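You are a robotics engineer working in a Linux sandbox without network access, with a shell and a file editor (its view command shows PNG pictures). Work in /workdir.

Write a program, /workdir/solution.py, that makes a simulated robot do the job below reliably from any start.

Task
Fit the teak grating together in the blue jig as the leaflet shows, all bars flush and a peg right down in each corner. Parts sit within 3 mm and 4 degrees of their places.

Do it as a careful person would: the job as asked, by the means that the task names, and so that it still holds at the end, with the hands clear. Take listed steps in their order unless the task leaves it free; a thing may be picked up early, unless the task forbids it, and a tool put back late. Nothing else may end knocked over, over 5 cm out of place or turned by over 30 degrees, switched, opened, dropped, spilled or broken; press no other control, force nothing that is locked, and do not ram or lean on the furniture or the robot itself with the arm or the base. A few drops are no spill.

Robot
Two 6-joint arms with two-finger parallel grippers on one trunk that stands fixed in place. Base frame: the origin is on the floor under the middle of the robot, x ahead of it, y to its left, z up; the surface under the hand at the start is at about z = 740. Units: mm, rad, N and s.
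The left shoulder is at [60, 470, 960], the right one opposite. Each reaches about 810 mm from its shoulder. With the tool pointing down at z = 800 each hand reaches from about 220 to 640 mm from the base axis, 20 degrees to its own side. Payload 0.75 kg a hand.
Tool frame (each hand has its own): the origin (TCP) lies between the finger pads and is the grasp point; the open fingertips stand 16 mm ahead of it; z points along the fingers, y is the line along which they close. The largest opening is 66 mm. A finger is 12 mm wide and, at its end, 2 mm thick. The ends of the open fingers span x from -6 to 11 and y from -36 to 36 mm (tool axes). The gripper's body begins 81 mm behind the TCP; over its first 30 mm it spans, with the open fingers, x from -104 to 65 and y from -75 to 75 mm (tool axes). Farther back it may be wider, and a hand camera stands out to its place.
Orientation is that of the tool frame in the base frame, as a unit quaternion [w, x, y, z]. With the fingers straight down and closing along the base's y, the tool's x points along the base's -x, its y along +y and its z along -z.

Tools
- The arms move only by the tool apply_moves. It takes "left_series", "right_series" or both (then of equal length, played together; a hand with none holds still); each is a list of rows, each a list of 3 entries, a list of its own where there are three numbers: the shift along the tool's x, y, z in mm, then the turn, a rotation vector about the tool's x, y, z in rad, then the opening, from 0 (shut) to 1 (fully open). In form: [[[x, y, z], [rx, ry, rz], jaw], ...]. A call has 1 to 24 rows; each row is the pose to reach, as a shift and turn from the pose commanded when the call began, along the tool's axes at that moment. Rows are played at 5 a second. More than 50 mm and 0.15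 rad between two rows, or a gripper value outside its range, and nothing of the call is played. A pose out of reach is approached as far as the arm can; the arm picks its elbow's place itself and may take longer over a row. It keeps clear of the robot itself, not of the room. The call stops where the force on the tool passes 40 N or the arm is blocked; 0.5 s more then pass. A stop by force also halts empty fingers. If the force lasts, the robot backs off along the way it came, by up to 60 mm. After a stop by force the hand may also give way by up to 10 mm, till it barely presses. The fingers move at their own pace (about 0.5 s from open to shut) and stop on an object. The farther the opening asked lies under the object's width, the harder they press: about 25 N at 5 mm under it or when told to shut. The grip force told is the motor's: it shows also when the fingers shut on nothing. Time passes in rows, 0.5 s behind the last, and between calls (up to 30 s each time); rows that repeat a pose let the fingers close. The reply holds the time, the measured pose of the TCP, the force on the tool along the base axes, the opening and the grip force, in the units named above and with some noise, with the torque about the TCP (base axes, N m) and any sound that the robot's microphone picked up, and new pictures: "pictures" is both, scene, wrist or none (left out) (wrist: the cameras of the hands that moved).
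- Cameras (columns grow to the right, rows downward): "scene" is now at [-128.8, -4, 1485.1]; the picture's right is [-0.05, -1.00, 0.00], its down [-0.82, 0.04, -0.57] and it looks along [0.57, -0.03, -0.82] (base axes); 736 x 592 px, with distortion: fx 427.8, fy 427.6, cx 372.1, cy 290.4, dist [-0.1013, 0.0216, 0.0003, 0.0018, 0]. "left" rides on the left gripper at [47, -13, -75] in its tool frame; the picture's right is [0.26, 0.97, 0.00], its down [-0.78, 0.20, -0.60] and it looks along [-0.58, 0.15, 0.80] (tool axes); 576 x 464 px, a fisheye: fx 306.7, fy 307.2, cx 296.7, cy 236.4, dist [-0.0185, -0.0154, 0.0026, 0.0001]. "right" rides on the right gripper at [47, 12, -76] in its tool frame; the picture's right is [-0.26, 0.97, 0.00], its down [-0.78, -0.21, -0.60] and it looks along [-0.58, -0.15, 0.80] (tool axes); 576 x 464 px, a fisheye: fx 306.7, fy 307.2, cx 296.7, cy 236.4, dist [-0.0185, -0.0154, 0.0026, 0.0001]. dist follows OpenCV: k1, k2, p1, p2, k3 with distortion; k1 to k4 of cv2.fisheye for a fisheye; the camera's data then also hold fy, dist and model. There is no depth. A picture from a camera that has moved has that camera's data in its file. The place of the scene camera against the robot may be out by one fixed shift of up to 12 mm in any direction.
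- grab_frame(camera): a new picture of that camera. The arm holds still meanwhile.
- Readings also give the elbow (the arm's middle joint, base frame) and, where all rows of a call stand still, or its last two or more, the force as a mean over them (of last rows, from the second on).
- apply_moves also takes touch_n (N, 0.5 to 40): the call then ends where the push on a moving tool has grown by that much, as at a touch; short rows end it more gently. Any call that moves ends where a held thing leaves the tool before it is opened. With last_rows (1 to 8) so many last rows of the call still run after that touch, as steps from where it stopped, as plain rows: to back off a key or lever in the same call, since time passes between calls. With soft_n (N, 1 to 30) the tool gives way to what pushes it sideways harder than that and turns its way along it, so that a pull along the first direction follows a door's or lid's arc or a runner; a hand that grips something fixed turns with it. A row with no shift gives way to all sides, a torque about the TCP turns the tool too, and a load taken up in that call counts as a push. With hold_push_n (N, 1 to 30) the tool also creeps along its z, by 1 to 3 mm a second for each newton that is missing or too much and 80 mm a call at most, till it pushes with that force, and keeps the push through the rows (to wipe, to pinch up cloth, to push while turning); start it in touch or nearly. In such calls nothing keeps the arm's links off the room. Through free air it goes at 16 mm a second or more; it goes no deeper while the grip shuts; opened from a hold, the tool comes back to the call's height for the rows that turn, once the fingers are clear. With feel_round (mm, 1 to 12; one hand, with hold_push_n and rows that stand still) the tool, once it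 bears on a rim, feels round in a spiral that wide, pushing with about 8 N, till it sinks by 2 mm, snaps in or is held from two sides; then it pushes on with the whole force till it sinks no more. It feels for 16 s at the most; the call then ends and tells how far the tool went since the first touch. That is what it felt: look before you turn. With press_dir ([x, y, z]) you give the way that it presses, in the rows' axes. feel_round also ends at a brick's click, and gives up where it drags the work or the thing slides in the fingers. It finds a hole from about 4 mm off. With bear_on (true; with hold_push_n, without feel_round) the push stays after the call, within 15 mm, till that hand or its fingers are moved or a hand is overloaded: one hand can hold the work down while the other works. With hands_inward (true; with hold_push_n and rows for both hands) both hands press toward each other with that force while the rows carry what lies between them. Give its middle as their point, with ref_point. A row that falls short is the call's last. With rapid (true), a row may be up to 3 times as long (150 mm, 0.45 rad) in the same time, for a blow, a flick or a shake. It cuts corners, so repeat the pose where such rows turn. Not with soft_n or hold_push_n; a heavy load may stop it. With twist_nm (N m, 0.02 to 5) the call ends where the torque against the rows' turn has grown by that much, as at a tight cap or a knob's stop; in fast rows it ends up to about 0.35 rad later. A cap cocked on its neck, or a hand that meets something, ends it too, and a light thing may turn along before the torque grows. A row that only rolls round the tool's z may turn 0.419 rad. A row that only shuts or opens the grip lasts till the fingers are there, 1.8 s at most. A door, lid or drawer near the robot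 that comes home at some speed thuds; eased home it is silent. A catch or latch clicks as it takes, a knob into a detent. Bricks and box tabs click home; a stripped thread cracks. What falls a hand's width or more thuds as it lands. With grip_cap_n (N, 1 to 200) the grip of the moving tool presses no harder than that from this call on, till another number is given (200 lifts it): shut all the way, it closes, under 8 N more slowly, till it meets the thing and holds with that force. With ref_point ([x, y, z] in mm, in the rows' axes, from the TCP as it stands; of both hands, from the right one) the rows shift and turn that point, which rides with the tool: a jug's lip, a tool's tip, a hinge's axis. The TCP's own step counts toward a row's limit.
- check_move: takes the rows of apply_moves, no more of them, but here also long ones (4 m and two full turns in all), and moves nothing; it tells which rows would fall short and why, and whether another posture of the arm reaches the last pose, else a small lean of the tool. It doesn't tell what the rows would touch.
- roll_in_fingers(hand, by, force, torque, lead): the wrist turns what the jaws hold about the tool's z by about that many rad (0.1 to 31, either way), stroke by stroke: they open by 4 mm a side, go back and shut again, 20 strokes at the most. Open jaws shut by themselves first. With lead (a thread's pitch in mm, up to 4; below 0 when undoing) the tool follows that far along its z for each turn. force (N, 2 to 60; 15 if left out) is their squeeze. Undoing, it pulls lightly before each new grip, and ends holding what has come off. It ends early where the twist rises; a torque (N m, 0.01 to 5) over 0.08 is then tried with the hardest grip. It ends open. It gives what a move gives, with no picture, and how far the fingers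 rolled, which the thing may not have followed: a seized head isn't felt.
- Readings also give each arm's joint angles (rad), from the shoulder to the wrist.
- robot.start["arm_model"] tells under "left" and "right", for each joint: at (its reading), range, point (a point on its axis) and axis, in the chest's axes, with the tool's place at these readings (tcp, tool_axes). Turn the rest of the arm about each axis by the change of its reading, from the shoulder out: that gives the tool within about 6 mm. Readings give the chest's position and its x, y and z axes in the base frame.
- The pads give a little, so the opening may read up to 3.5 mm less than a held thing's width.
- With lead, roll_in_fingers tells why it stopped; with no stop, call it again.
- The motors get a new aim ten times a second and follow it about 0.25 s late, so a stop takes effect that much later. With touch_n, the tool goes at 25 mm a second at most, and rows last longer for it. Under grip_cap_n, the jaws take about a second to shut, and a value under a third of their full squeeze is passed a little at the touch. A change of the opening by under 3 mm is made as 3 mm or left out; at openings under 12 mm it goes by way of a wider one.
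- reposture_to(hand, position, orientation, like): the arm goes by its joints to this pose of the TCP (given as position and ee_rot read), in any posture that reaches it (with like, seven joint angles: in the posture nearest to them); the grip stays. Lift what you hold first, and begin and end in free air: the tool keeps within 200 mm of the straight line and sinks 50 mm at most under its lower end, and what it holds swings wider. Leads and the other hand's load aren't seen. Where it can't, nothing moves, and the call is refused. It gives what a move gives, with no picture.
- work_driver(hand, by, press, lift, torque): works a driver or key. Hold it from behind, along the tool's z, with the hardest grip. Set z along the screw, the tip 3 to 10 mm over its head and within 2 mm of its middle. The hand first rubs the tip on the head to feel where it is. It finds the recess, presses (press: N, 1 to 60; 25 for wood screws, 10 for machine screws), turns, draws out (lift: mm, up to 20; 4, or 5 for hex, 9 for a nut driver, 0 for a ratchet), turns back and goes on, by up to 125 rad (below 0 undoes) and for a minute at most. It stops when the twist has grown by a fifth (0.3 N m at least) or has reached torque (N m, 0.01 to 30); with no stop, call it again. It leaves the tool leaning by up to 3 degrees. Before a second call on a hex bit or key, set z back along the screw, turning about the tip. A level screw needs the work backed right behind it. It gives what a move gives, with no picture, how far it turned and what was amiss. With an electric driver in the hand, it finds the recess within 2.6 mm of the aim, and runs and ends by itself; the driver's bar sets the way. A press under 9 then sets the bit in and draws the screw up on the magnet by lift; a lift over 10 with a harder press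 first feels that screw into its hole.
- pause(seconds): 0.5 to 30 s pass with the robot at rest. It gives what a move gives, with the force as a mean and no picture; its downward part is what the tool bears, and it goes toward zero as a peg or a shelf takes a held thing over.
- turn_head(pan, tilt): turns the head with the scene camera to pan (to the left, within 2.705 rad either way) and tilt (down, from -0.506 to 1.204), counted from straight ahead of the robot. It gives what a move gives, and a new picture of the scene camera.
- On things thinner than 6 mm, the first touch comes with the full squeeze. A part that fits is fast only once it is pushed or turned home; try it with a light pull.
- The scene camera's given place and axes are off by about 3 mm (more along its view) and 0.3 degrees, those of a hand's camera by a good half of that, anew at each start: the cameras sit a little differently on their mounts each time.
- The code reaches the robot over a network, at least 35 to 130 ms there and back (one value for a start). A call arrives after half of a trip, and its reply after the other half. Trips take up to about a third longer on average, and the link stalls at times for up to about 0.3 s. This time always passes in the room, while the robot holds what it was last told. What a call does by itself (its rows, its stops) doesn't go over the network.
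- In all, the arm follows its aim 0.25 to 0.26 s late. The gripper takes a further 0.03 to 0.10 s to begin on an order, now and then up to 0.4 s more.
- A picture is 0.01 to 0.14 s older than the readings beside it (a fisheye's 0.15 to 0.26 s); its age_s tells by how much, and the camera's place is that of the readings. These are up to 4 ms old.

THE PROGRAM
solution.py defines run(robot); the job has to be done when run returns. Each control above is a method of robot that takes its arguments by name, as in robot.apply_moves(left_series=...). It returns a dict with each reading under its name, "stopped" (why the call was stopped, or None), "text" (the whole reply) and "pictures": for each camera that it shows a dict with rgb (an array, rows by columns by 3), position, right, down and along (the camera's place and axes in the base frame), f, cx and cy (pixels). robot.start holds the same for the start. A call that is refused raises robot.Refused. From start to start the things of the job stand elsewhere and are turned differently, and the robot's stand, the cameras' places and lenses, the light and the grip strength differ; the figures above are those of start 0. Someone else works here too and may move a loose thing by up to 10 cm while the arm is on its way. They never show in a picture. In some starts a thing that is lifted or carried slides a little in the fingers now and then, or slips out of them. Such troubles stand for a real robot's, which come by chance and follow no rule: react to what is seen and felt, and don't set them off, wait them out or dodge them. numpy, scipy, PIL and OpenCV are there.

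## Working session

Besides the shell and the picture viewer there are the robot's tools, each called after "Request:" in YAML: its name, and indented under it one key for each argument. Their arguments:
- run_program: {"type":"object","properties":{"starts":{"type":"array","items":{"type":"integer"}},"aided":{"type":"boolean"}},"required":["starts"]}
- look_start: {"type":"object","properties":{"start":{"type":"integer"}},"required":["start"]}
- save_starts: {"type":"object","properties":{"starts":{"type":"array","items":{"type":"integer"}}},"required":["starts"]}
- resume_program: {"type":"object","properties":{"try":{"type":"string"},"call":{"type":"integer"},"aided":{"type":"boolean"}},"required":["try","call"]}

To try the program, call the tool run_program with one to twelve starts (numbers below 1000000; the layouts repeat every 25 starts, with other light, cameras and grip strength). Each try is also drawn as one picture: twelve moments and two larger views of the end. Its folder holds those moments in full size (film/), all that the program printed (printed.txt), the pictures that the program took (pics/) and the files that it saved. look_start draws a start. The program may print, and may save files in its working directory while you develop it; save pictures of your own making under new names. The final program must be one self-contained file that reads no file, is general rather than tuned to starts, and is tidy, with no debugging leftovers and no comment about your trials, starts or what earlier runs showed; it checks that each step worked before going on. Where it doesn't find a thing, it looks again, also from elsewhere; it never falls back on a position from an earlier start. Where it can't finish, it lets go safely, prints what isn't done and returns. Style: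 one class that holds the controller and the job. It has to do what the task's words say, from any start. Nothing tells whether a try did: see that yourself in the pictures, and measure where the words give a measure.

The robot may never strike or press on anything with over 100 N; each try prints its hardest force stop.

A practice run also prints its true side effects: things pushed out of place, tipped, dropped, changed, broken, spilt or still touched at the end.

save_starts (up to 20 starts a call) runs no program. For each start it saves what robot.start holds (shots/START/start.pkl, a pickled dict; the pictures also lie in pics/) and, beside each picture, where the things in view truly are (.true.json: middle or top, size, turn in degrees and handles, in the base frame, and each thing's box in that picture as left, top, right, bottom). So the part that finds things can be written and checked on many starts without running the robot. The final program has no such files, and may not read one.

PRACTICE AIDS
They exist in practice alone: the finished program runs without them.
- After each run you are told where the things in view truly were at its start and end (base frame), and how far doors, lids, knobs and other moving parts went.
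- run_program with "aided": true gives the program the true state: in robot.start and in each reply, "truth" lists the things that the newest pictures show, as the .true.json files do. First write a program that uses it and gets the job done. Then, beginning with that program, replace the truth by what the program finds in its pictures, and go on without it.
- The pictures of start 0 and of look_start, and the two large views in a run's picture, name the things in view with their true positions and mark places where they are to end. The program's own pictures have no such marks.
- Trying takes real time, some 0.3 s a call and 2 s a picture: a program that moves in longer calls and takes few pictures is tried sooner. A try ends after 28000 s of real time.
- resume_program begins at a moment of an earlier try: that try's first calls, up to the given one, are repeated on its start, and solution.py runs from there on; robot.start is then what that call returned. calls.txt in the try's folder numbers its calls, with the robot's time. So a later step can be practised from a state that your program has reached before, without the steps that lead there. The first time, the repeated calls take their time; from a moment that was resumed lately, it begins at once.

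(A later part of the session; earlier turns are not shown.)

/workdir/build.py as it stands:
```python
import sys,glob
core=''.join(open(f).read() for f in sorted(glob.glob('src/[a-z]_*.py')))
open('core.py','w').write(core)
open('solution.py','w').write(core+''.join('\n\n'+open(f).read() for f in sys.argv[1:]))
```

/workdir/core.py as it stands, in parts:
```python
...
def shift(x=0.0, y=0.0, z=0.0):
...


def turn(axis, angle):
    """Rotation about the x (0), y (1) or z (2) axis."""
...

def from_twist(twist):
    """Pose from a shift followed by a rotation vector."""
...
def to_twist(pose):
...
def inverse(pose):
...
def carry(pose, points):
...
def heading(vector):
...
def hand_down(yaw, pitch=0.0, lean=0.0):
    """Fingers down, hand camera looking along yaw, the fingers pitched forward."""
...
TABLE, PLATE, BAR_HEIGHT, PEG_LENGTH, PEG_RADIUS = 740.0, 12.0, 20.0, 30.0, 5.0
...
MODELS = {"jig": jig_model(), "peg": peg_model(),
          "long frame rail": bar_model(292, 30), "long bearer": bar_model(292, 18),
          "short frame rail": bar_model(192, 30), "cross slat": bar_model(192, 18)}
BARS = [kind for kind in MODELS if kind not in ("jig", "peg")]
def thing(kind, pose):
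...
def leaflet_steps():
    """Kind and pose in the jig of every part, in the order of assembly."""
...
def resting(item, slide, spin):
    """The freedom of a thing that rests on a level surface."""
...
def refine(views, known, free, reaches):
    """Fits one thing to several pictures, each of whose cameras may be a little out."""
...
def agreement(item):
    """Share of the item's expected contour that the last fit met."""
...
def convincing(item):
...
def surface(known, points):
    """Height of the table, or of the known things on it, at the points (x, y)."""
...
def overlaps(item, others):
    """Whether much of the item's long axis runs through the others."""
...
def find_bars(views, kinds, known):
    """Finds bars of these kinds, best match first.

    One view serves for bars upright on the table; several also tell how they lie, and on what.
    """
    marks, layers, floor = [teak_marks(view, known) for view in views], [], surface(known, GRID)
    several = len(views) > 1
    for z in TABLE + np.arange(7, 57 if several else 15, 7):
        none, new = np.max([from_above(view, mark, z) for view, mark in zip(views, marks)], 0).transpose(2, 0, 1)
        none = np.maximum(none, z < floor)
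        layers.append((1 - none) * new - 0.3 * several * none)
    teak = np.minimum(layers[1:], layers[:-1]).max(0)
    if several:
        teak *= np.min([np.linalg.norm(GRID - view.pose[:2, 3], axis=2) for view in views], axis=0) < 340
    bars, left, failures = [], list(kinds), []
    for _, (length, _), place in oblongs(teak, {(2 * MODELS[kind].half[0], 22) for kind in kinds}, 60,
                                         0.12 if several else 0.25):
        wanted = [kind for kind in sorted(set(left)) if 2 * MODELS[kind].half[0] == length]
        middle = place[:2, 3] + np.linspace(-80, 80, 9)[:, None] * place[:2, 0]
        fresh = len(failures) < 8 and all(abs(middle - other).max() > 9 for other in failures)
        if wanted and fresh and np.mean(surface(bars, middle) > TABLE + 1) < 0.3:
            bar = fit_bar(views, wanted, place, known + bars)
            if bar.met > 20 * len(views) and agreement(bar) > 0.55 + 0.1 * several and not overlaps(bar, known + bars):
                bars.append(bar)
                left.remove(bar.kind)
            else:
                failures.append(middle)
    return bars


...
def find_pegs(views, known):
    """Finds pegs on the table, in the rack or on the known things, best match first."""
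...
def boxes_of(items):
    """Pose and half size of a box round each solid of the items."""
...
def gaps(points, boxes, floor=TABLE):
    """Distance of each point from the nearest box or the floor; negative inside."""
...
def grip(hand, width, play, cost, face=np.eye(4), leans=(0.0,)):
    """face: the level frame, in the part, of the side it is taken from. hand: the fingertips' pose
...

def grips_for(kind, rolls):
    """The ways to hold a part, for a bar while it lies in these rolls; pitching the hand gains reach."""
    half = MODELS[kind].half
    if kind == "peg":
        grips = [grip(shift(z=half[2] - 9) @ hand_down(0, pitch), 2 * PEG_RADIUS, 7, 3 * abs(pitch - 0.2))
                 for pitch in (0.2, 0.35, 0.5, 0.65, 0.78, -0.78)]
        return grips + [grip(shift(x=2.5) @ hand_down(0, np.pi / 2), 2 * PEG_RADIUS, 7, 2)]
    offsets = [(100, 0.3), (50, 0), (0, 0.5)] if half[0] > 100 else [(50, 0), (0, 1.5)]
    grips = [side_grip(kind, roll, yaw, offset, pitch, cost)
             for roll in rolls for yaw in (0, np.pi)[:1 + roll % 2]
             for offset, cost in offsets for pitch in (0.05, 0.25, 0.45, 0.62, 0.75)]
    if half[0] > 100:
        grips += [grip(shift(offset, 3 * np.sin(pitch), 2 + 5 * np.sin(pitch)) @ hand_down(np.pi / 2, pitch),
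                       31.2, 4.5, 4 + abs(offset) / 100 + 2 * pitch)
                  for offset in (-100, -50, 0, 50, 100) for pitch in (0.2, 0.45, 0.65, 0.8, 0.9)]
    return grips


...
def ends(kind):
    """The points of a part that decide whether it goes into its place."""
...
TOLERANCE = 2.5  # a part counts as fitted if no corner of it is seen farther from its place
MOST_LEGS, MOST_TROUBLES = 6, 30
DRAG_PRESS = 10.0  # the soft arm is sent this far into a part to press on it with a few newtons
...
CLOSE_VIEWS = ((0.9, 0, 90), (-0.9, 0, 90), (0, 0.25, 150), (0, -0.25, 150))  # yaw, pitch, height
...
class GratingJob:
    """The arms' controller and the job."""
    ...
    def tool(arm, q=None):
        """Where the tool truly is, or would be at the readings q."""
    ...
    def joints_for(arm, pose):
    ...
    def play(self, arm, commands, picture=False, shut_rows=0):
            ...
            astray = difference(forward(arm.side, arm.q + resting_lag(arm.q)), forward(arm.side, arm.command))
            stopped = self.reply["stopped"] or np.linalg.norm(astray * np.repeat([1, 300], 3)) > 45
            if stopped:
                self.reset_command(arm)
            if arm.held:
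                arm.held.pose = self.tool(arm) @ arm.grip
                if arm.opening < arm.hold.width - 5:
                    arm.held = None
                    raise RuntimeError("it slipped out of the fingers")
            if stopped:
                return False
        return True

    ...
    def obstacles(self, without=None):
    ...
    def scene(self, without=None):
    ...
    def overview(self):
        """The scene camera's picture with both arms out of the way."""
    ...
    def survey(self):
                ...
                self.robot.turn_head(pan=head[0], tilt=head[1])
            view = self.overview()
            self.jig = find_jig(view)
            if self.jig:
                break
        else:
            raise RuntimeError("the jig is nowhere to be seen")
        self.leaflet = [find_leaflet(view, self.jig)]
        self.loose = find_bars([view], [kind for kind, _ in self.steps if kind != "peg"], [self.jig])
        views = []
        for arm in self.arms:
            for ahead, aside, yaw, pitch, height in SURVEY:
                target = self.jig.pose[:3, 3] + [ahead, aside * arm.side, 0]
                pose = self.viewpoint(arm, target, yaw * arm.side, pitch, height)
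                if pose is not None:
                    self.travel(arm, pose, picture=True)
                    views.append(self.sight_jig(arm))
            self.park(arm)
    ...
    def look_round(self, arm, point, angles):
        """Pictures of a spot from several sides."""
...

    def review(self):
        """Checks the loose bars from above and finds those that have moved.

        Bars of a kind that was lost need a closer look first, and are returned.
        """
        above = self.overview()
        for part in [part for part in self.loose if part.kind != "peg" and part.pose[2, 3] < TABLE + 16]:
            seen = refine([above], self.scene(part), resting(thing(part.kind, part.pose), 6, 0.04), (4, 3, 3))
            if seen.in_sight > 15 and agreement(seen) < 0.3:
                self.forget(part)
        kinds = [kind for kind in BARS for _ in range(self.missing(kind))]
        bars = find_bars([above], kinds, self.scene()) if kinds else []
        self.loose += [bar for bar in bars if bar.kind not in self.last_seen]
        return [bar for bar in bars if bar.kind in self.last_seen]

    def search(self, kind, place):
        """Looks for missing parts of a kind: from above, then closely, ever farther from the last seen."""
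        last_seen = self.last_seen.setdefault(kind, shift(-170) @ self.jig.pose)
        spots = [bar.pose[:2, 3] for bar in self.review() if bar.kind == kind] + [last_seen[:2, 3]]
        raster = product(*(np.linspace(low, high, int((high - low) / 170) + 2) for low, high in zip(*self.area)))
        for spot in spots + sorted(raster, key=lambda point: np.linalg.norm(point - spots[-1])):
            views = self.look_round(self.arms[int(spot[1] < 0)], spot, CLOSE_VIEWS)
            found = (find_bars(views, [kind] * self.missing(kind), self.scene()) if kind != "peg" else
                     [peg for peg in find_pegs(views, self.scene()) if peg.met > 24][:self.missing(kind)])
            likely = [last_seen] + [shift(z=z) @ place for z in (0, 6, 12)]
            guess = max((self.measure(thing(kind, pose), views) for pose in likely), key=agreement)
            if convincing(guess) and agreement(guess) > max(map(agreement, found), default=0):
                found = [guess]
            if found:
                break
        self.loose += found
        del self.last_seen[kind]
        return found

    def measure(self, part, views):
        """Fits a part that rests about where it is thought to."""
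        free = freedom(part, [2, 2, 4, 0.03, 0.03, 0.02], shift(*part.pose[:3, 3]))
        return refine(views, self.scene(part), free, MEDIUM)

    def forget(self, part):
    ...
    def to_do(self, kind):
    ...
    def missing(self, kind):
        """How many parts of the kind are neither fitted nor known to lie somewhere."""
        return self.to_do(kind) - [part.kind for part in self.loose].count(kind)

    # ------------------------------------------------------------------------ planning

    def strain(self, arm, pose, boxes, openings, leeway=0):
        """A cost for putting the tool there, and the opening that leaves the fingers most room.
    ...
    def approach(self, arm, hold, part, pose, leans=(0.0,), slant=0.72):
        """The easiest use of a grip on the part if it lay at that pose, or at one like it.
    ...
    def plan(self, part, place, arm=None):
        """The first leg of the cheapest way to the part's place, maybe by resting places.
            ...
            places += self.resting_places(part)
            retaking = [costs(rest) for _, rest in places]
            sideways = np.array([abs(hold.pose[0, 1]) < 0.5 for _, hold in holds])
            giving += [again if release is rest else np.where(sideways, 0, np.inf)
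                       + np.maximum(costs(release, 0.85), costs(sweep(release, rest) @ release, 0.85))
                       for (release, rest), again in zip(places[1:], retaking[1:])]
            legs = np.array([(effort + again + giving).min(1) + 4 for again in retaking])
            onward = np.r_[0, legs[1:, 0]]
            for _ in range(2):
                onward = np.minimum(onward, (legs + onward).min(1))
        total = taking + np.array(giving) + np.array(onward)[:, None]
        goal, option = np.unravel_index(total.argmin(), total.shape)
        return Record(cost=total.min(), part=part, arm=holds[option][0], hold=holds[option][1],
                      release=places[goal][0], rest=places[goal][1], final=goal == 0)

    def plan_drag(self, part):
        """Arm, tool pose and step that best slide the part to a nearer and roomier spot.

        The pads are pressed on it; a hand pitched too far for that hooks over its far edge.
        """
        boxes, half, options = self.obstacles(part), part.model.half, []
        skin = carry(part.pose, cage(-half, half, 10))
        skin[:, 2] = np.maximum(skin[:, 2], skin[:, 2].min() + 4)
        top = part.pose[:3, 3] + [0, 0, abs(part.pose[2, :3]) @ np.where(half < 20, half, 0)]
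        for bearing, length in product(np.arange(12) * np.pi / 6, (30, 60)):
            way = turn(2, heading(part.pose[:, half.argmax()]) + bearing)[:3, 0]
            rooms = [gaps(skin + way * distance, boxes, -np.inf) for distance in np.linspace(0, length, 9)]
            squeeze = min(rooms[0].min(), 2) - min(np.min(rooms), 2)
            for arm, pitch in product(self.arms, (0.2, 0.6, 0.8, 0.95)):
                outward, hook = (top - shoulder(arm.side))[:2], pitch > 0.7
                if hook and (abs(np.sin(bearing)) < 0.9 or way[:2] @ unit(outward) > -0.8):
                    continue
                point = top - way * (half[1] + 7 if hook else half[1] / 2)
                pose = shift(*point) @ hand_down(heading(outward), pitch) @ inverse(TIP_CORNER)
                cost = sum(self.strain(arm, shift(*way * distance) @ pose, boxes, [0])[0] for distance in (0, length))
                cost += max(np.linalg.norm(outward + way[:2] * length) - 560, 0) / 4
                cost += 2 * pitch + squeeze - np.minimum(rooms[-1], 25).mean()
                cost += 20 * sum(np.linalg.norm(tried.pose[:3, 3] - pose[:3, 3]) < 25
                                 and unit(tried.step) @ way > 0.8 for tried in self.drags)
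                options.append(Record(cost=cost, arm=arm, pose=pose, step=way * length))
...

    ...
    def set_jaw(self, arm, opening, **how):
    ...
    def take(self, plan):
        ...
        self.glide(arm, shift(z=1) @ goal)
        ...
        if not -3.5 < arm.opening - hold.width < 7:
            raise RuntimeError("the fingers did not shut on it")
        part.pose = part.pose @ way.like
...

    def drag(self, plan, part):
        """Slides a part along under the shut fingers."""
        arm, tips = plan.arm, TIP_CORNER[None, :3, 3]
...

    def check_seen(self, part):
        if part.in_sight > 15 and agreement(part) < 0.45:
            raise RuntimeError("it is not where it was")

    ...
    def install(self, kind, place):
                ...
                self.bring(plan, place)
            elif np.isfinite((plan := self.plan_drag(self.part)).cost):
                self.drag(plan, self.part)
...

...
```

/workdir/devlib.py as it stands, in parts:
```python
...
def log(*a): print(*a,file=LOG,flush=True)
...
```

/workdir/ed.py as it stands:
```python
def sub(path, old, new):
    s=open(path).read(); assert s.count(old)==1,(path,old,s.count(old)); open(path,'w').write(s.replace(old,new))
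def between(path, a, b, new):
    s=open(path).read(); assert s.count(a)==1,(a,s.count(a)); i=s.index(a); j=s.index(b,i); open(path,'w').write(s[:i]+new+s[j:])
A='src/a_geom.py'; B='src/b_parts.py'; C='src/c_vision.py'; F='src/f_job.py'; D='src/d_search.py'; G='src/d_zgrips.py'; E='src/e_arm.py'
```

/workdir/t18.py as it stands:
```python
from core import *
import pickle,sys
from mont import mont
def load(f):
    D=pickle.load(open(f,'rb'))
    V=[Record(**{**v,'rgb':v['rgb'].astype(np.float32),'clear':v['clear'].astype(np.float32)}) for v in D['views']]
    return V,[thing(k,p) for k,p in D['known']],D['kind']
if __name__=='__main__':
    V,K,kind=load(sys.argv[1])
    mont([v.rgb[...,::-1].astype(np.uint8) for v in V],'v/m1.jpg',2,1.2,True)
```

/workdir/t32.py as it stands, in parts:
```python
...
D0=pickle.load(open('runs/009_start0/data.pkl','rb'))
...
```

```bash
cd /workdir; for d in runs/0{19,2[0-9],3[0-4]}_*; do a=$(grep -h "slipped\|not where\|did not shut" $d/printed.txt | sed -e 's/it slipped out of the fingers/SLIP/; s/it is not where it was/moved/; s/the fingers did not shut on it/noshut/; s/Part //' | head -8 | tr '\n' ';'); b=$(grep -c "dropped" $d/printed.txt); echo "${d#runs/} drops=$b $(tail -n1 $d/printed.txt | cut -c1-45) :: $a"; done
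```

```text
019_start0 drops=0 gave up :: long bearer: SLIP; looking again;long bearer: moved; looking again;long bearer: moved; looking again;long bearer: moved; looking again;long bearer: moved; looking again;
019_start1 drops=0  :: 
020_start0 drops=0 0 0 233.9 [515.6, 318.7, 800.4] 0.0 16.4 None :: 
021_start0 drops=0 legs 18 seats 20 troubles 0 fitted 14 :: 
022_start27 drops=0 legs 14 seats 21 troubles 2 fitted 9 :: cross slat: SLIP;
022_start28 drops=0 legs 17 seats 20 troubles 1 fitted 14 :: cross slat: SLIP;
022_start29 drops=0 legs 17 seats 21 troubles 1 fitted 14 :: long frame rail: moved;
022_start30 drops=0 legs 11 seats 8 troubles 3 fitted 6 :: cross slat: SLIP;
022_start31 drops=0 legs 16 seats 17 troubles 0 fitted 14 :: 
022_start32 drops=0 legs 19 seats 24 troubles 1 fitted 14 :: short frame rail: SLIP;
023_start2 drops=0 RuntimeError: there is no free way for the ar :: 
023_start8 drops=0 long bearer [510. 520.] yaw 3 pitch 0.2 step  :: 
024_start8 drops=0 cross slat [ 752. -258.] yaw 90 pitch 0.85 st :: 
025_start2 drops=0 cross slat [ 703. -205.] yaw 92 pitch 0.6 ste :: 
025_start4 drops=0 cross slat [ 723. -333.] yaw 93 pitch 0.6 ste :: 
026_start25 drops=9 legs 26 seats 24 troubles 18 fitted 8 :: long bearer: SLIP;cross slat: moved;cross slat: moved;cross slat: moved;cross slat: moved;
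026_start26 drops=5 legs 14 seats 4 troubles 10 fitted 4 :: long bearer: SLIP;short frame rail: SLIP;short frame rail: noshut;short frame rail: moved;short frame rail: moved;
026_start33 drops=3 legs 10 seats 7 troubles 3 fitted 5 :: 
026_start34 drops=7 legs 28 seats 22 troubles 15 fitted 10 :: cross slat: moved;peg: moved;peg: noshut;peg: moved;
027_start0 drops=0 470 760 0 0 left hand would fall short: row 1 :: 
028_start50 drops=0 legs 12 seats 23 troubles 1 fitted 9 :: 
028_start51 drops=0 legs 16 seats 19 troubles 0 fitted 14 :: 
028_start52 drops=0 legs 16 seats 23 troubles 1 fitted 14 :: 
028_start53 drops=0 legs 16 seats 16 troubles 0 fitted 14 :: 
028_start54 drops=0 legs 17 seats 18 troubles 2 fitted 14 :: cross slat: moved;
028_start55 drops=0 legs 9 seats 6 troubles 3 fitted 4 :: long bearer: moved;long bearer: SLIP;short frame rail: SLIP;
029_start55 drops=0 legs 19 seats 21 troubles 1 fitted 14 :: long bearer: SLIP;
029_start56 drops=0 legs 21 seats 33 troubles 5 fitted 14 :: short frame rail: moved;
029_start57 drops=0 legs 23 seats 25 troubles 8 fitted 14 :: long frame rail: SLIP;cross slat: SLIP;peg: moved;peg: moved;peg: moved;peg: moved;peg: moved;peg: moved;
029_start58 drops=0 legs 18 seats 16 troubles 9 fitted 6 :: short frame rail: moved;cross slat: SLIP;
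029_start59 drops=0 legs 17 seats 25 troubles 1 fitted 14 :: 
029_start60 drops=0 legs 17 seats 20 troubles 1 fitted 14 :: long bearer: moved;
030_start58 drops=0 RuntimeError: it slipped out of the fingers ::     raise RuntimeError("SLIP");RuntimeError: SLIP;
031_start58 drops=0 AttributeError: 'types.SimpleNamespace' objec :: 
032_start60 drops=0 7 to 0 (0.785, 3, (9, 3)) lean -0.7 pitch -0. :: trouble (0.85, 5, (14, 3)) SLIP;
033_start57 drops=0 legs 17 seats 19 troubles 1 fitted 14 :: 1: SLIP;
033_start58 drops=0 legs 19 seats 21 troubles 1 fitted 14 :: 1: moved;
033_start59 drops=0 legs 18 seats 18 troubles 1 fitted 14 :: 8: moved;
033_start61 drops=0 legs 17 seats 18 troubles 1 fitted 14 :: 6: noshut;
033_start75 drops=0 legs 18 seats 20 troubles 1 fitted 14 :: 5: moved;
033_start77 drops=0 legs 16 seats 20 troubles 0 fitted 14 :: 
034_start76 drops=8 legs 47 seats 173 troubles 31 fitted 9 :: 1: SLIP;3: SLIP;3: SLIP;3: SLIP;6: SLIP;
034_start78 drops=6 legs 17 seats 11 troubles 6 fitted 5 :: 
034_start79 drops=9 legs 28 seats 24 troubles 10 fitted 14 :: 
034_start80 drops=7 legs 27 seats 28 troubles 10 fitted 14 :: 13: moved;
034_start81 drops=6 legs 24 seats 16 troubles 8 fitted 11 :: 11: moved;12: moved;
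034_start85 drops=2 legs 4 seats 3 troubles 2 fitted 1 :: 
```

```bash
cd /workdir; python t18.py runs/034_start85/round2.pkl; python t27.py runs/034_start85/round*.pkl; grep -B12 "TROUBLE it slipped" runs/034_start76/log.txt | grep "TAKE\|TROUBLE" | cut -c1-200
```

```text
85/1 lfr z/tilt [(750.0, 0)] [ok 0.97/1282] 15s
85/2 lfr z/tilt [(755.0, 90)] [] 31s
85/3 lfr z/tilt [(755.0, 90)] [] 32s
85/4 lfr z/tilt [(755.0, 90)] [] 30s
85/5 lfr z/tilt [(755.0, 90)] [] 42s
85/6 lfr z/tilt [(755.0, 90)] [] 18s
TAKE 0 long frame rail [461.1 247.2 750. ] roll 0 left STAGE cost 6.1 at [-99.5   0.    0.6] pitch 0.05 w 30.0 lean 0.0 call 17 t71
TROUBLE it slipped out of the fingers at [459.1 245.5 786.9] call 25
TAKE 2 long bearer [508.2 107.4 750. ] roll 0 left final cost 3.8 at [-95.5   0.    1.2] pitch 0.45 w 18.0 lean -0.0 call 109 t326
TROUBLE it slipped out of the fingers at [379.6  55.8 738.1] call 118
TAKE 2 long bearer [447.4  32.9 769. ] roll 1 left TIP cost 9.6 at [-49.5  -0.    0.6] pitch 0.05 w 20.0 lean 0.0 call 132 t443
TROUBLE it slipped out of the fingers at [445.2  35.2 804.4] call 140
TAKE 2 long bearer [419.9 376.6 750. ] roll 0 left final cost 4.2 at [-95.5   0.    1.2] pitch 0.45 w 18.0 lean -0.01 call 221 t788
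TROUBLE it slipped out of the fingers at [420.7 375.4 788. ] call 230
TAKE 5 short frame rail [ 514.8 -301.8  750. ] roll 0 right final cost 1.5 at [-49.5   0.    0.6] pitch 0.05 w 30.0 lean 0.0 call 445 t1474
TROUBLE it slipped out of the fingers at [ 512.  -302.2  786.6] call 453
```

View /workdir/v/m1.jpg

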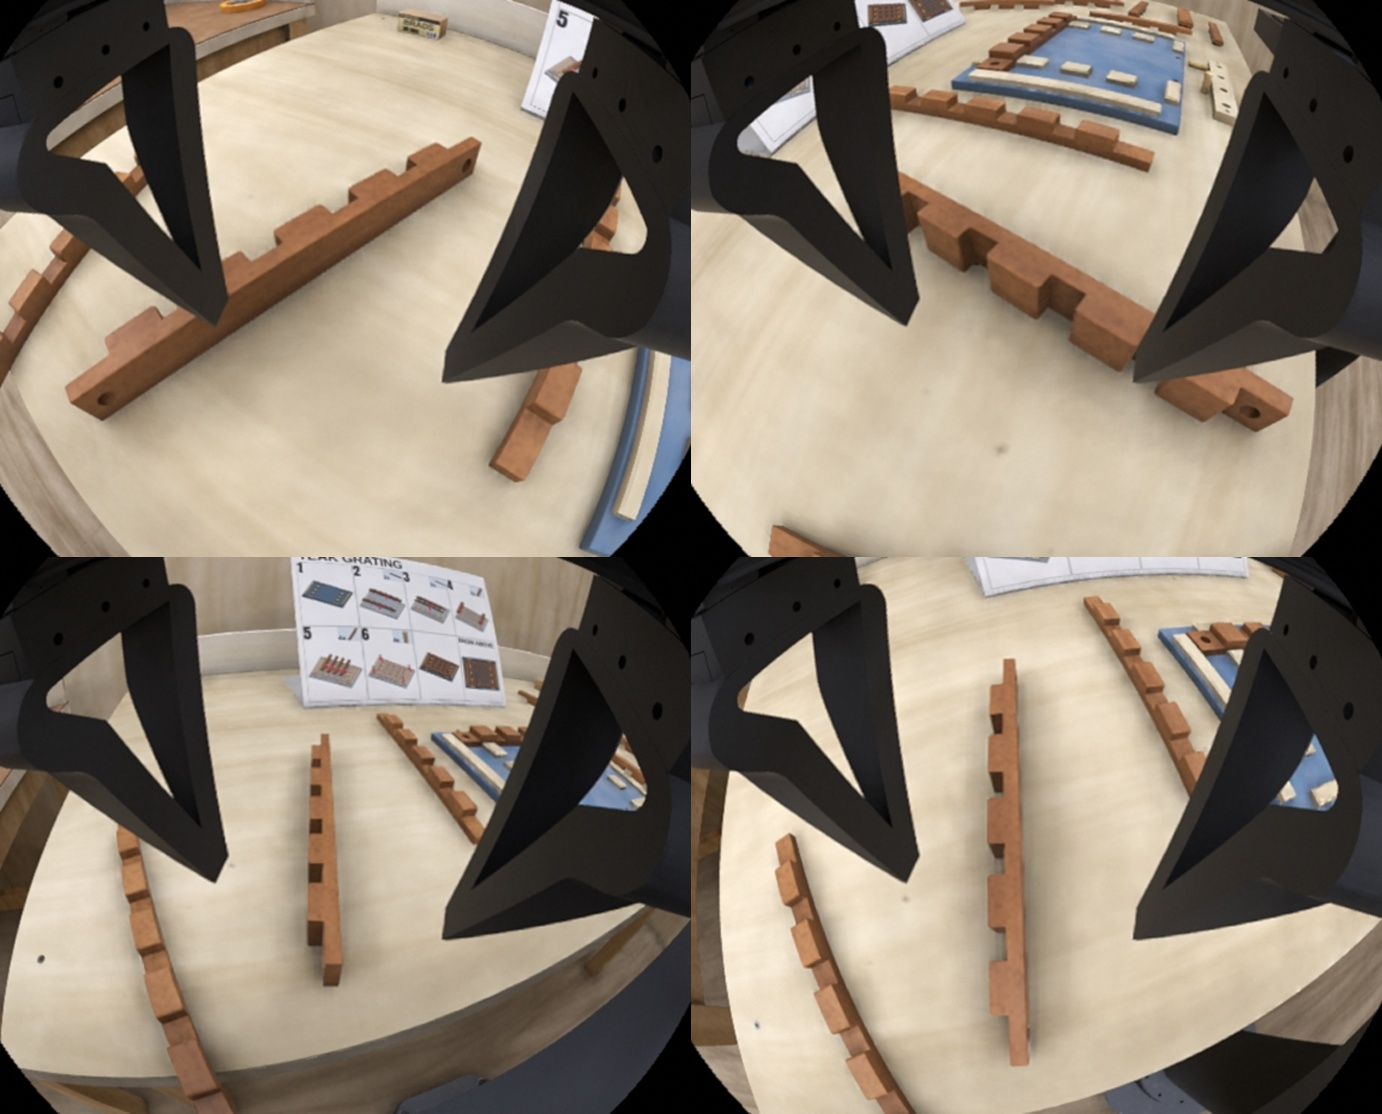

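```bash
cd /workdir; python - <<'EOF'
from t18 import *
np.set_printoptions(linewidth=200,suppress=True,precision=1)
for n in (1,2):
    V,K,kind=load(f'runs/034_start85/round{n}.pkl')
    print([(k.kind,k.pose[:3,3].round().tolist()) for k in K if 'long' in k.kind])
EOF
sed -n '/TAKE 0 long frame rail \[461/,/SEARCH/p' runs/034_start85/log.txt | cut -c1-170 | head -50; python mont.py v/m1.jpg 4 0.5 0 runs/034_start85/film/0[2-9]*.png
```

```text
[('long frame rail', [430.0, 244.0, 750.0]), ('long bearer', [503.0, 324.0, 750.0]), ('long bearer', [513.0, 106.0, 750.0])]
[('long frame rail', [554.0, -108.0, 762.0]), ('long bearer', [522.0, 109.0, 750.0]), ('long bearer', [427.0, 261.0, 750.0])]
TAKE 0 long frame rail [461.6 189.4 750. ] roll 0 left STAGE cost 5.5 at [-99.5   0.    0.6] pitch 0.05 w 30.0 lean -0.0 call 36 t129
      l008 t144 cam [ 0.7  0.5 -0.5 -0.1  0.1  0.1] jig 143/148 part 391/401 
      l009 t146 cam [ 0.1  0.4  0.   0.   0.1 -0. ] jig 49/62 part 430/433 
      aim 1.5 [0.8 0.8] h 7.0
      l010 t152 cam [-0.4  0.4  0.4 -0.1  0.  -0. ] jig 109/111 part 418/422 [-0.2  0.6  0.4  0.2 -0.3  0.1]
  took opening 29.2 [-0.4  0.6  0.8  0.2 -0.3  0.1]
      l011 t160 cam [-0.   0.   0.3 -0.1  0.2  0. ] jig 515/527 part 376/387 [ 0.2 -0.   0.7 -0.   4.8  0.2]
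      l012 t164 cam [-0.1 -0.6  0.1 -0.1  0.1 -0.1] jig 546/555 part 333/355 [ 0.  0.  0. -0.  0. -0.]
      aim 2.0 [1.6 1.6] h 6.7
      l013 t165 cam [ 0.2  0.1 -0.2  0.  -0.   0.1] jig 556/574 part 341/363 [ 0.  -0.  -0.1 -0.   0.   0. ]
      aim 1.0 [1.  1.9 1.1 1.2] h 4.4
    aimed [2.1 0.9 3.2 1.9 0.6 5.6] F [ 0. -0. -1.]
    lower [ 1.1  1.1 -0.9  0.9  0.8  1. ] F [10.  1.  9.]
      l014 t174 cam [-0.1  0.1 -0.   0.   0.1  0.1] jig 534/569 part 340/368 [-0.  -0.1 -0.1  0.3  0.2  0. ]
    down  [ 0.9  1.  -0.7  0.7  0.7  0.3] F [10.  1. 10.]
      l015 t184 cam [-0.3  0.2  0.3 -0.2  0.1  0. ] jig 267/274 part 261/273 
      l016 t191 cam [-0.4  0.2 -0.   0.1  0.2 -0. ] jig 652/702 part 382/422 
    left  [0.6 0.6 0.1 0.5 0.5 0.2] F [-7. -0. -4.] 640/691 dist 0.8
TAKE 0 long frame rail [ 424.1 -108.1  770.2] roll 0 right final cost 0.7 at [-49.5   0.    0.6] pitch 0.05 w 30.0 lean 0.0 call 60 t199
      l017 t204 cam [0.7 0.1 0.8 0.1 0.1 0. ] jig 446/468 part 317/327 
      l018 t206 cam [ 0.3  0.2  0.3  0.   0.1 -0.1] jig 394/418 part 347/362 
      aim 1.5 [0.7 0.7] h 10.0
      l019 t214 cam [-0.1 -0.3 -0.4 -0.1  0.1  0. ] jig 306/324 part 319/340 [-0.1  0.1  0.5 -0.2 -0.4  0.6]
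  took opening 29.2 [-0.4  0.1  0.3 -0.2 -0.5  0.6]
      l020 t216 cam [ 0.9  0.2  0.4  0.1 -0.  -0. ] jig 260/326 part 323/343 [-0.2 -0.   0.1 -0.   0.  -0. ]
      l021 t219 cam [ 1.6  0.8  1.4 -0.1 -0.3 -0. ] jig 153/190 part 310/339 [-0.  -0.  -0.1 -0.   0.1 -0. ]
      aim 2.0 [1.2 1.2] h 6.1
      l022 t221 cam [ 0.3 -0.1 -0.2 -0.  -0.1 -0.2] jig 179/181 part 314/338 [-0.  0.  0. -0. -0.  0.]
      aim 1.0 [1.7 1.2] h 0.9
    aimed [-0.8 -0.4  9.5 -0.6 -0.5  8.4] F [-9.  1. -2.]
    lower [-2.2 -0.2  7.3 -1.1 -1.   5.8] F [-5.  1.  4.]
    push  [-1.7  0.1  6.1 -0.4 -0.9  7.3] F [19. -1.  0.]
      l023 t229 cam [-0.3  0.1  0.1 -0.   0.   0. ] jig 190/202 part 331/350 [ 0.   0.   0.   0.   0.4 -0.1]
    down  [-1.8  0.2  6.7 -0.9 -0.5  6.1] F [19. -1.  0.]
      aim 2.0 [1.1 1.1] h 4.6
      l024 t234 cam [ 0.1 -0.2  0.1 -0.  -0.   0. ] jig 188/193 part 322/341 [-0.   0.  -0.1 -0.   0.1  0. ]
      aim 1.0 [0.8 0.8] h 6.1
    aimed [ 1.7 -0.7 13.5  1.4 -0.5 14.7] F [-16.   0.   1.]
    lower [ 0.1 -0.5  5.9 -0.2 -0.3  6.4] F [5. 1. 7.]
    push  [-0.2  0.  -0.1 -0.1 -0.1  1.9] F [21.  0. -3.]
    glide [ 1.   0.  -0.2  0.6  0.3  0.6] F [-20.   2.   5.]
      l025 t240 cam [-0.1  0.   0.   0.   0.  -0. ] jig 203/205 part 319/340 [ 0. -0.  0. -0.  0. -0.]
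    down  [ 0.9  0.1 -0.2  0.6  0.4  0.5] F [-20.   2.   5.]
      l026 t247 cam [ 1.4  0.5  1.1 -0.  -0.3 -0.1] jig 449/479 part 365/425 
      l027 t254 cam [ 2.1  0.6  1.1 -0.1 -0.  -0. ] jig 297/326 part 242/251 
    left  [ 0.9 -0.1 -0.6 -0.1  0.7  0.7] F [-17.  -2.  -0.] 575/690 dist 1.5
TAKE 1 long frame rail [428.7 246.2 750. ] roll 0 left final cost 1.5 at [-47.5   0.    0.9] pitch 0.25 w 30.0 lean -0.0 call 91 t260
      l028 t270 cam [ 0.   0.2 -0.1  0.   0.  -0. ] jig 297/326 part 386/393 
      l029 t272 cam [-0.6  1.3  0.2  0.1 -0.1 -0.1] jig 49/50 part 364/377 
      aim 1.5 [4.1 0.2 0.2] h 10.4
```

View /workdir/v/m1.jpg

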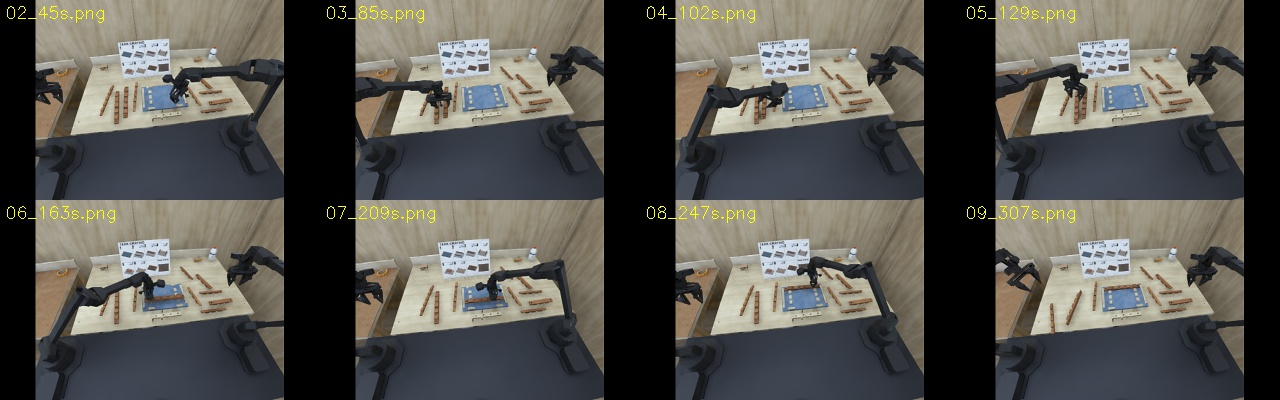

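```bash
cd /workdir; cat > /tmp/e2.py <<'EOF'
from ed import *
between(F,'''    def review(self):''','''    def measure(self, part, views):''','''    def review(self):
        """Checks the loose bars from above; tells where bars lie that are not known to be there."""
        above = self.overview()
        for part in [part for part in self.loose if part.kind != "peg" and part.pose[2, 3] < TABLE + 16]:
            seen = refine([above], self.scene(part), resting(thing(part.kind, part.pose), 6, 0.04), (4, 3, 3))
            if seen.in_sight > 15 and agreement(seen) < 0.3:
                self.forget(part)
        return [bar.pose[:2, 3] for bar in find_bars([above], self.missing_bars(), self.scene())]

    def make_out(self, views, kind, likely):
        """The missing parts that close views show; one of the kind may be at a likely pose."""
        found = find_bars(views, self.missing_bars(), self.scene())
        if kind == "peg":
            found += [peg for peg in find_pegs(views, self.scene()) if peg.met > 24][:self.missing(kind)]
        guess = max((self.measure(thing(kind, pose), views) for pose in likely), key=agreement)
        rivals = [part for part in found if part.kind == kind or overlaps(guess, [part])]
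        if (self.missing(kind) and convincing(guess) and not overlaps(guess, self.loose)
                and agreement(guess) > max(map(agreement, rivals), default=0)):
            return [guess] + [part for part in found if not any(part is rival for rival in rivals)]
        return found

    def search(self, kind, place):
        """Looks for missing parts: from above, then closely, ever farther from where the kind was lost."""
        last_seen = self.last_seen.get(kind, shift(-170) @ self.jig.pose)
        likely, strays, found = [last_seen] + [shift(z=z) @ place for z in (0, 6, 12)], self.review(), []
        raster = product(*(np.linspace(low, high, int((high - low) / 170) + 2) for low, high in zip(*self.area)))
        raster = sorted([last_seen[:2, 3], *raster], key=lambda spot: np.linalg.norm(spot - last_seen[:2, 3]))
        for count, spot in enumerate(strays + raster, 1):
            seen = self.make_out(self.look_round(self.arms[int(spot[1] < 0)], spot, CLOSE_VIEWS), kind, likely)
            self.loose += seen
            found += [part for part in seen if part.kind == kind]
            if found and (count >= len(strays) or not self.missing_bars()):
                break
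        self.last_seen.pop(kind, None)
        return found

''')
sub(F,'''        return self.to_do(kind) - [part.kind for part in self.loose].count(kind)
''','''        return self.to_do(kind) - [part.kind for part in self.loose].count(kind)

    def missing_bars(self):
        return [kind for kind in BARS for _ in range(self.missing(kind))]
''')
sub(F,'''        self.loose = find_bars([view], [kind for kind, _ in self.steps if kind != "peg"], [self.jig])
''','''        self.loose = find_bars([view], self.missing_bars(), [self.jig])
''')
sub(D,'''    marks, layers, floor = [teak_marks''','''    if not kinds:
        return []
    marks, layers, floor = [teak_marks''')
sub(F,'''            for _ in range(2):
                onward =''','''            for _ in range(MOST_LEGS - 3):
                onward =''')
sub(E,"MOST_LEGS, MOST_TROUBLES = 6, 30","MOST_LEGS, MOST_TROUBLES = 8, 30")
between(G,'''def grips_for(kind, rolls):''','''    offsets = [(100, 0.3)''','''def peg_grips():
    """Grips near a peg's top; for one that lies, also across its middle and on its two ends."""
    grips = [grip(shift(z=PEG_LENGTH / 2 - 9) @ hand_down(0, pitch), 2 * PEG_RADIUS, 7, 3 * abs(pitch - 0.2))
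             for pitch in (0.2, 0.35, 0.5, 0.65, 0.78, -0.78)]
    grips += [grip(shift(2.5 - 3 * pitch, 0, along) @ hand_down(0, np.pi / 2 - pitch), 2 * PEG_RADIUS, 7,
                   2 + pitch + abs(along) / 8) for pitch in (0, 0.3, 0.55) for along in (0, -10, 10)]
    return grips + [grip(turn(0, np.pi / 2) @ shift(aside, 0, -depth) @ hand_down(0), PEG_LENGTH, 5,
                         5 - depth + abs(aside) / 2) for aside in (0, -4.5, 4.5) for depth in (2, 0.5)]


def grips_for(kind, rolls):
    """The ways to hold a part, for a bar while it lies in these rolls; pitching the hand gains reach."""
    if kind == "peg":
        return peg_grips()
    half = MODELS[kind].half
''')
EOF
python /tmp/e2.py; python build.py; python t32.py runs/034_start81/round8.pkl | head -2; python t32.py runs/034_start80/round10.pkl | head -2;  python t32.py runs/034_start80/round9.pkl | head -2; python t32.py runs/034_start78/round9.pkl | head -2;  python t32.py runs/034_start79/round8.pkl | head -2;  python t32.py runs/034_start76/round14.pkl | head -2
cat > t33.py <<'EOF'
from t32 import *
import multiprocessing as mp
cv2.setNumThreads(1)
def one(seed):
    r=np.random.default_rng(seed)
    J=GratingJob(Record(start=D0['start'])); jx,jy=r.choice([465,515,565]),r.choice([-110,-60,-10,40,90])
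    J.jig=thing('jig',shift(jx,jy,TABLE)@turn(2,np.pi/2)); J.steps=[(k,J.jig.pose@p) for k,p in leaflet_steps()]
    n=10+r.integers(4); J.fitted=[thing(k,p) for k,p in J.steps[:n]]; J.area=np.array([jx-215,-480.]),np.array([720,480.])
    J.leaflet=[(shift(*J.jig.pose[:3, 3] + [200, 0, 0]) @ turn(1, 0.5) @ shift(100, 0, 120), np.array([100, 200, 220]))]
    B=boxes_of(J.scene()); stand=r.random()<.3
    while 1:
        p=np.array([jx+r.uniform(-235,-60),jy+r.uniform(-260,260)]); yaw=r.uniform(0,np.pi)
        z=surface(J.scene(),p[None])[0]
        if z>TABLE+13: continue
        pose=shift(*p,z+15) if stand else shift(*p,z+5)@turn(2,yaw)@turn(1,np.pi/2)
        pts=np.array([[5*np.cos(a),5*np.sin(a),h] for a in np.arange(12)*np.pi/6 for h in np.linspace(-15,15,7)])
        if gaps(carry(shift(z=.1)@pose,pts),B).min()<0: continue
        if r.random()<.5:
            d=shift(*turn(2,r.uniform(0,7))[:2,0])
            for k in range(60):
                n2=d@pose
                if gaps(carry(shift(z=.1)@n2,pts),B).min()<0 or n2[0,3]<jx-235 or abs(surface(J.scene(),n2[None,:2,3])[0]-z)>1: break
                pose=n2
        break
    part=thing('peg',pose); J.loose=[part]; t=time.time(); plan=J.plan(part,J.steps[n][1])
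    return seed,(jx,jy),n,'stand' if stand else f'lie {np.degrees(yaw):.0f}',(pose[:3,3]-[jx,jy,TABLE]).round(),round(plan.cost,1),plan.hold.width,round(time.time()-t)
if __name__=='__main__':
    with mp.Pool(2) as p: R=p.map(one,range(int(sys.argv[1])))
    for r in R:
        if r[5]>22: print(*r)
    print('inf',sum(np.isinf(r[5]) for r in R),'end grips',sum(r[6]==30 for r in R),'time',max(r[7] for r in R),np.mean([r[7] for r in R]))
EOF
time python t33.py 120
```

```text
[  0.    -0.97   0.25 331.14  -0.     0.25   0.97  32.53  -1.    -0.    -0.   745.  ] [557.33 -40.45 767.  ]
cost 17.71005516514298 9.328895330429077
[  0.    -1.     0.09 374.39   0.     0.09   1.    -0.5   -1.    -0.     0.   745.  ] [437.69 173.35 767.  ]
cost 16.33906566429397 9.131689310073853
[  0.    -1.    -0.09 414.85   0.    -0.09   1.    -7.29  -1.    -0.     0.   757.  ] [437.69 173.35 767.  ]
cost 15.326484775232462 13.513759851455688
[   0.02    1.      0.    643.32    1.     -0.02    0.   -416.07    0.      0.     -1.    750.  ] [ 521.23 -197.16  762.  ]
cost 20.413739094221793 12.944737911224365
[  0.    -0.8    0.61 654.6    0.     0.61   0.8   97.25  -1.    -0.     0.   777.  ] [650.13 114.11 767.  ]
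cost 19.502540348660286 13.82313060760498
[  0.    -0.13  -0.99 479.17  -0.    -0.99   0.13   8.84  -1.    -0.    -0.   765.  ] [558.88  30.36 767.  ]
cost inf 0.8872392177581787
inf 0 end grips 3 time 17 4.783333333333333
real	5m32.806s
user	9m38.556s
sys	0m0.121s
```

```bash
cd /workdir; sed -n '/TAKE 2 long bearer \[508/,/TAKE 2 long bearer \[447/p' runs/034_start76/log.txt | cut -c1-190 | head -24; grep -n "^ *11[4-9]\|^ *12[01]" runs/034_start76/calls.txt | cut -c1-260 | head
```

```text
TAKE 2 long bearer [508.2 107.4 750. ] roll 0 left final cost 3.8 at [-95.5   0.    1.2] pitch 0.45 w 18.0 lean -0.0 call 109 t326
      l036 t331 cam [-0.1  0.3  0.3  0.   0.2  0.2] jig 337/343 part 353/380 
      l037 t333 cam [ 0.4 -0.1 -0.3 -0.1  0.1 -0.1] jig 128/177 part 332/413 
      aim 1.5 [0.1 0.1] h 6.9
      l038 t339 cam [-0.2 -0.2 -0.  -0.  -0.1 -0. ] jig 194/264 part 306/333 [-0.1 -0.   0.4 -0.5 -0.5  0.1]
  took opening 17.2 [ 0.4 -0.   0.7 -0.5 -0.6  0.1]
   !!STOP stopped in row 9 (left hand): the held thing left the tool; the comman 348.1 call 117
TROUBLE it slipped out of the fingers at [379.6  55.8 738.1] call 118
SEARCH long bearer [379.6  55.8 738.1] missing 1
      l039 t376 cam [ 0.1  0.5  0.7  0.1  0.  -0.1] jig 172/268 part 306/333 
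      l040 t383 cam [ 0.4  1.1  1.  -0.1  0.2  0.1] jig 379/414 part 306/333 
      l041 t388 cam [0. 0. 0. 0. 0. 0.] jig 379/414 part 306/333 
      l042 t391 cam [0.4 0.8 0.9 0.2 0.1 0.1] jig 372/450 part 306/333 
ROUND 2 [379.6  55.8] [([434.0, 23.0, 769.0], -96.0, 90)]
FOUND [(array([447.,  33., 769.]), array([ 0., -1., -0.]), '954/966')]
      l043 t404 cam [ 0.3  0.6  0.6 -0.   0.1  0.1] jig 252/281 part 306/333 
      l044 t413 cam [ 0.1 -0.2  0.1  0.   0.2 -0. ] jig 260/277 part 306/333 
INSPECT 284/292 380/420
TAKE 2 long bearer [447.4  32.9 769. ] roll 1 left TIP cost 9.6 at [-49.5  -0.    0.6] pitch 0.05 w 20.0 lean 0.0 call 132 t443
114:114 334.6 s apply_moves
115:115 335.9 s apply_moves
116:116 337.1 s apply_moves
117:117 339.1 s apply_moves
118:118 345.4 s apply_moves
119:119 348.1 s apply_moves
120:120 348.9 s reposture_to
121:121 350.1 s apply_moves
1140:1140 3348.3 s apply_moves
1141:1141 3349.5 s reposture_to
```

```bash
cd /workdir; sed -n 116,124p runs/034_start76/calls.txt | cut -c1-400; grep "STOP" runs/034_start76/log.txt | head -5; ls runs/034_start76/pics | sort -n | awk -F_ '$1>=110 && $1<=140' | tr '\n' ' '; python mont.py v/m1.jpg 3 0.6 0 runs/034_start76/l03[789].jpg runs/034_start76/l04[012].jpg
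```

```text
116 337.1 s apply_moves
117 339.1 s apply_moves
118 345.4 s apply_moves
119 348.1 s apply_moves
120 348.9 s reposture_to
121 350.1 s apply_moves
122 352.0 s apply_moves
123 354.2 s apply_moves
124 360.6 s apply_moves
   !!STOP stopped in row 7 (left hand): the held thing left the tool; the comman 98.0 call 24
   !!STOP stopped in row 9 (left hand): the held thing left the tool; the comman 348.1 call 117
   !!STOP stopped in row 7 (left hand): the held thing left the tool; the comman 458.2 call 139
   !!STOP stopped in row 6 (left hand): the held thing left the tool; the comman 806.3 call 229
   !!STOP stopped in row 7 (right hand): the held thing left the tool; the comma 1489.8 call 452
110_right.json 110_right.png 112_left.json 112_left.png 113_left.json 113_left.png 115_left.json 115_left.png 118_left.json 118_left.png 119_left.json 119_left.png 120_left.json 120_left.png 122_left.json 122_left.png 123_left.json 123_left.png 124_left.json 124_left.png 125_left.json 125_left.png 127_left.json 127_left.png 128_left.json 128_left.png 133_left.json 133_left.png 134_left.json 134_left.png 136_left.json 136_left.png 137_left.json 137_left.png 140_right.json 140_right.png 
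```

View /workdir/v/m1.jpg

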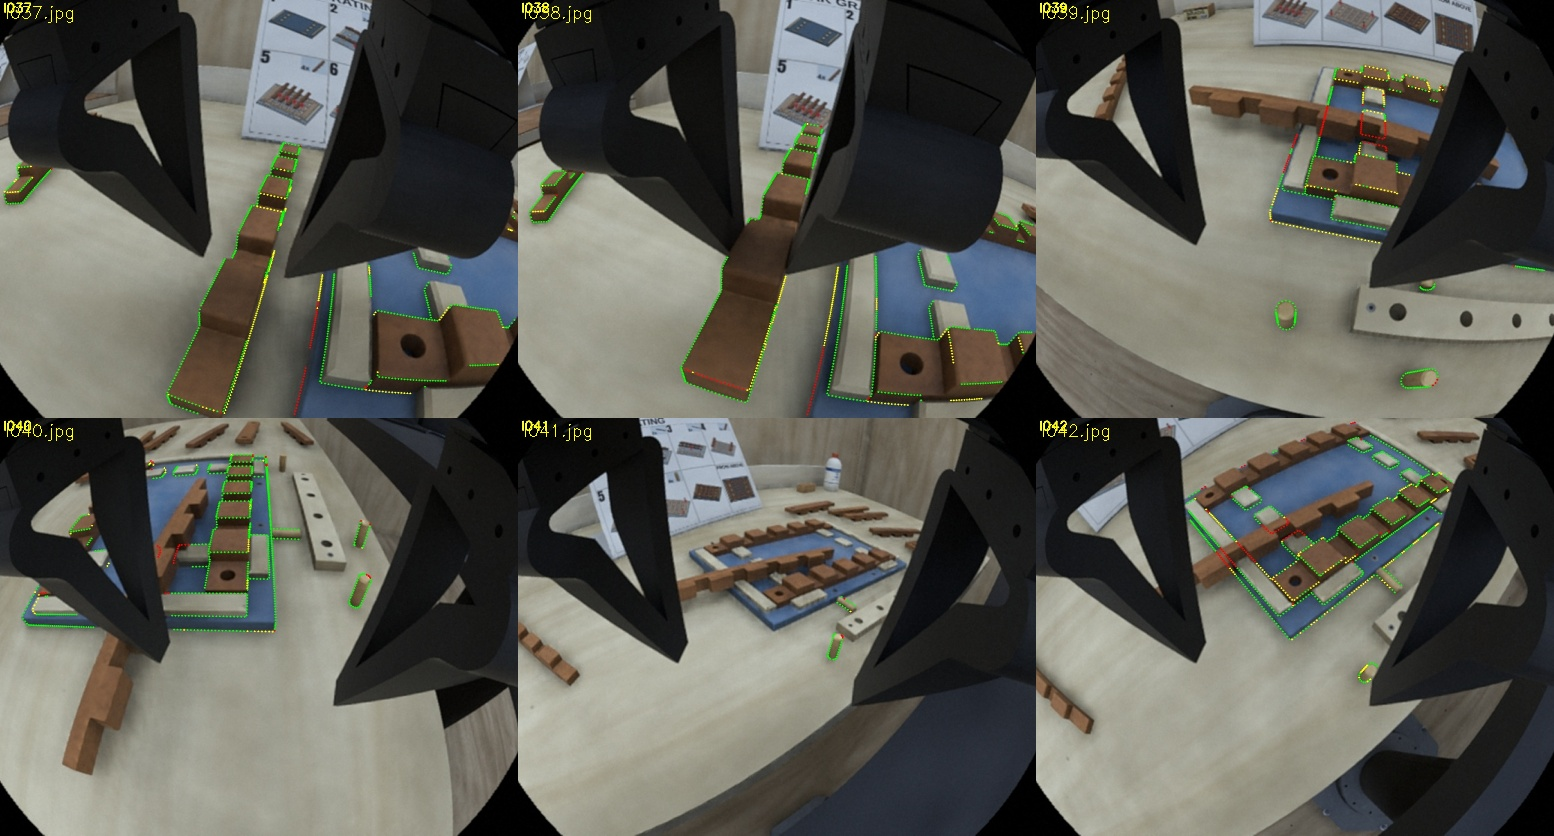

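```bash
cd /workdir; cat > devstress.py <<'EOF'
MAXT=20
_pg=peg_grips; ENDS=[False]
def peg_grips():
    G=_pg()
    if ENDS[0]:
        for g in G:
            if g.width==30: g.cost-=18
    return G
class Stress(Dev):
    hit=-1; mode=None; P=(0.25,0.06,0.06); PP=(0.6,0,0); nd=0
    def plan(s,part,place,arm=None):
        if not arm and ENDS[0]:
            G=[(a,h) for a in s.arms for h in _pg() if h.width==30]
            a,h=min(G,key=lambda o:o[1].cost+s.approach(*o,part,part.pose).cost); ENDS[0]=False
            if np.isfinite(s.approach(a,h,part,part.pose).cost): return Record(cost=1,part=part,arm=a,hold=h,final=False,release=0,rest=0)
        return super().plan(part,place,arm)
    def drag(s,*a):
        s.nd+=1
        if s.nd>6: raise SystemExit
        super().drag(*a)
    def take(s,plan):
        super().take(plan); s.mode=None; arm=plan.arm; part=arm.held
        if s.hit==len(s.fitted): return
        P=s.PP if part.kind=='peg' else s.P
        s.mode=s.rng.choice(['lift','way','place',''],p=[*P,1-sum(P)])
        if s.mode=='lift':
            a0=s.rng.uniform(.5,.95)*s.rng.choice([-1,1])*(0.4 if part.kind=='peg' else 1); t=s.tool(arm)
            for a in (a0,-a0,a0*.7,-a0*.7,0):
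                pose=shift(z=5)@part.pose@turn(0,a)@inverse(arm.grip)
                path=np.array([s.joints_for(arm,t@from_twist(to_twist(inverse(t)@pose)*k/8)) for k in range(9)])
                if np.isfinite(s.strain(arm,pose,s.obstacles(part),[66])[0]) and abs(np.diff(path,axis=0)).max()<.3 and path[:,4].min()>.3: break
            s.follow(arm,path[1:]); ENDS[0]=part.kind=='peg' and s.rng.random()<.6; s.drop(arm,f'lift {a:.1f}')
    def drop(s,arm,why):
        s.hit=len(s.fitted); s.mode=None; log('DROP',why,arm.held.pose[:3,3]); arm.held=None
        s.set_jaw(arm,min(66,arm.opening+16)); s.set_jaw(arm,0); raise RuntimeError('dropped')
    def follow(s,arm,path,*a,**how):
        if arm.held and s.mode in('way','place') and len(path)>5:
            n=len(path) if s.mode=='place' else max(1,int(len(path)*s.rng.uniform(.3,.95)))
            super().follow(arm,path[:n]); s.drop(arm,s.mode)
        return super().follow(arm,path,*a,**how)
def run(robot):
    J=Stress(robot); J.rng=np.random.default_rng(int(robot.start['pictures']['scene']['rgb'].sum())+SEED)
    try: J.run()
    except SystemExit: print('gave up')
    finally: print('legs',J.legs,'seats',J.seats,'troubles',J.troubles,'fitted',len(J.fitted))
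SEED=0
EOF
python - <<'EOF'
from ed import *
sub(F,'''            elif np.isfinite((plan := self.plan_drag(self.part)).cost):''','''            elif kind != "peg" and np.isfinite((plan := self.plan_drag(self.part)).cost):''')
sub(F,'''        """Arm, tool pose and step that best slide the part to a nearer and roomier spot.''','''        """Arm, tool pose and step that best slide a bar to a nearer and roomier spot.''')
sub(F,'''heading(part.pose[:, half.argmax()]) + bearing''','''heading(part.pose[:, 0]) + bearing''')
sub(F,'''        """Slides a part along under the shut fingers."""''','''        """Slides a bar along under the shut fingers."""''')
EOF
python build.py devlib.py devrun.py devstress.py
```

```text
(no output)
```

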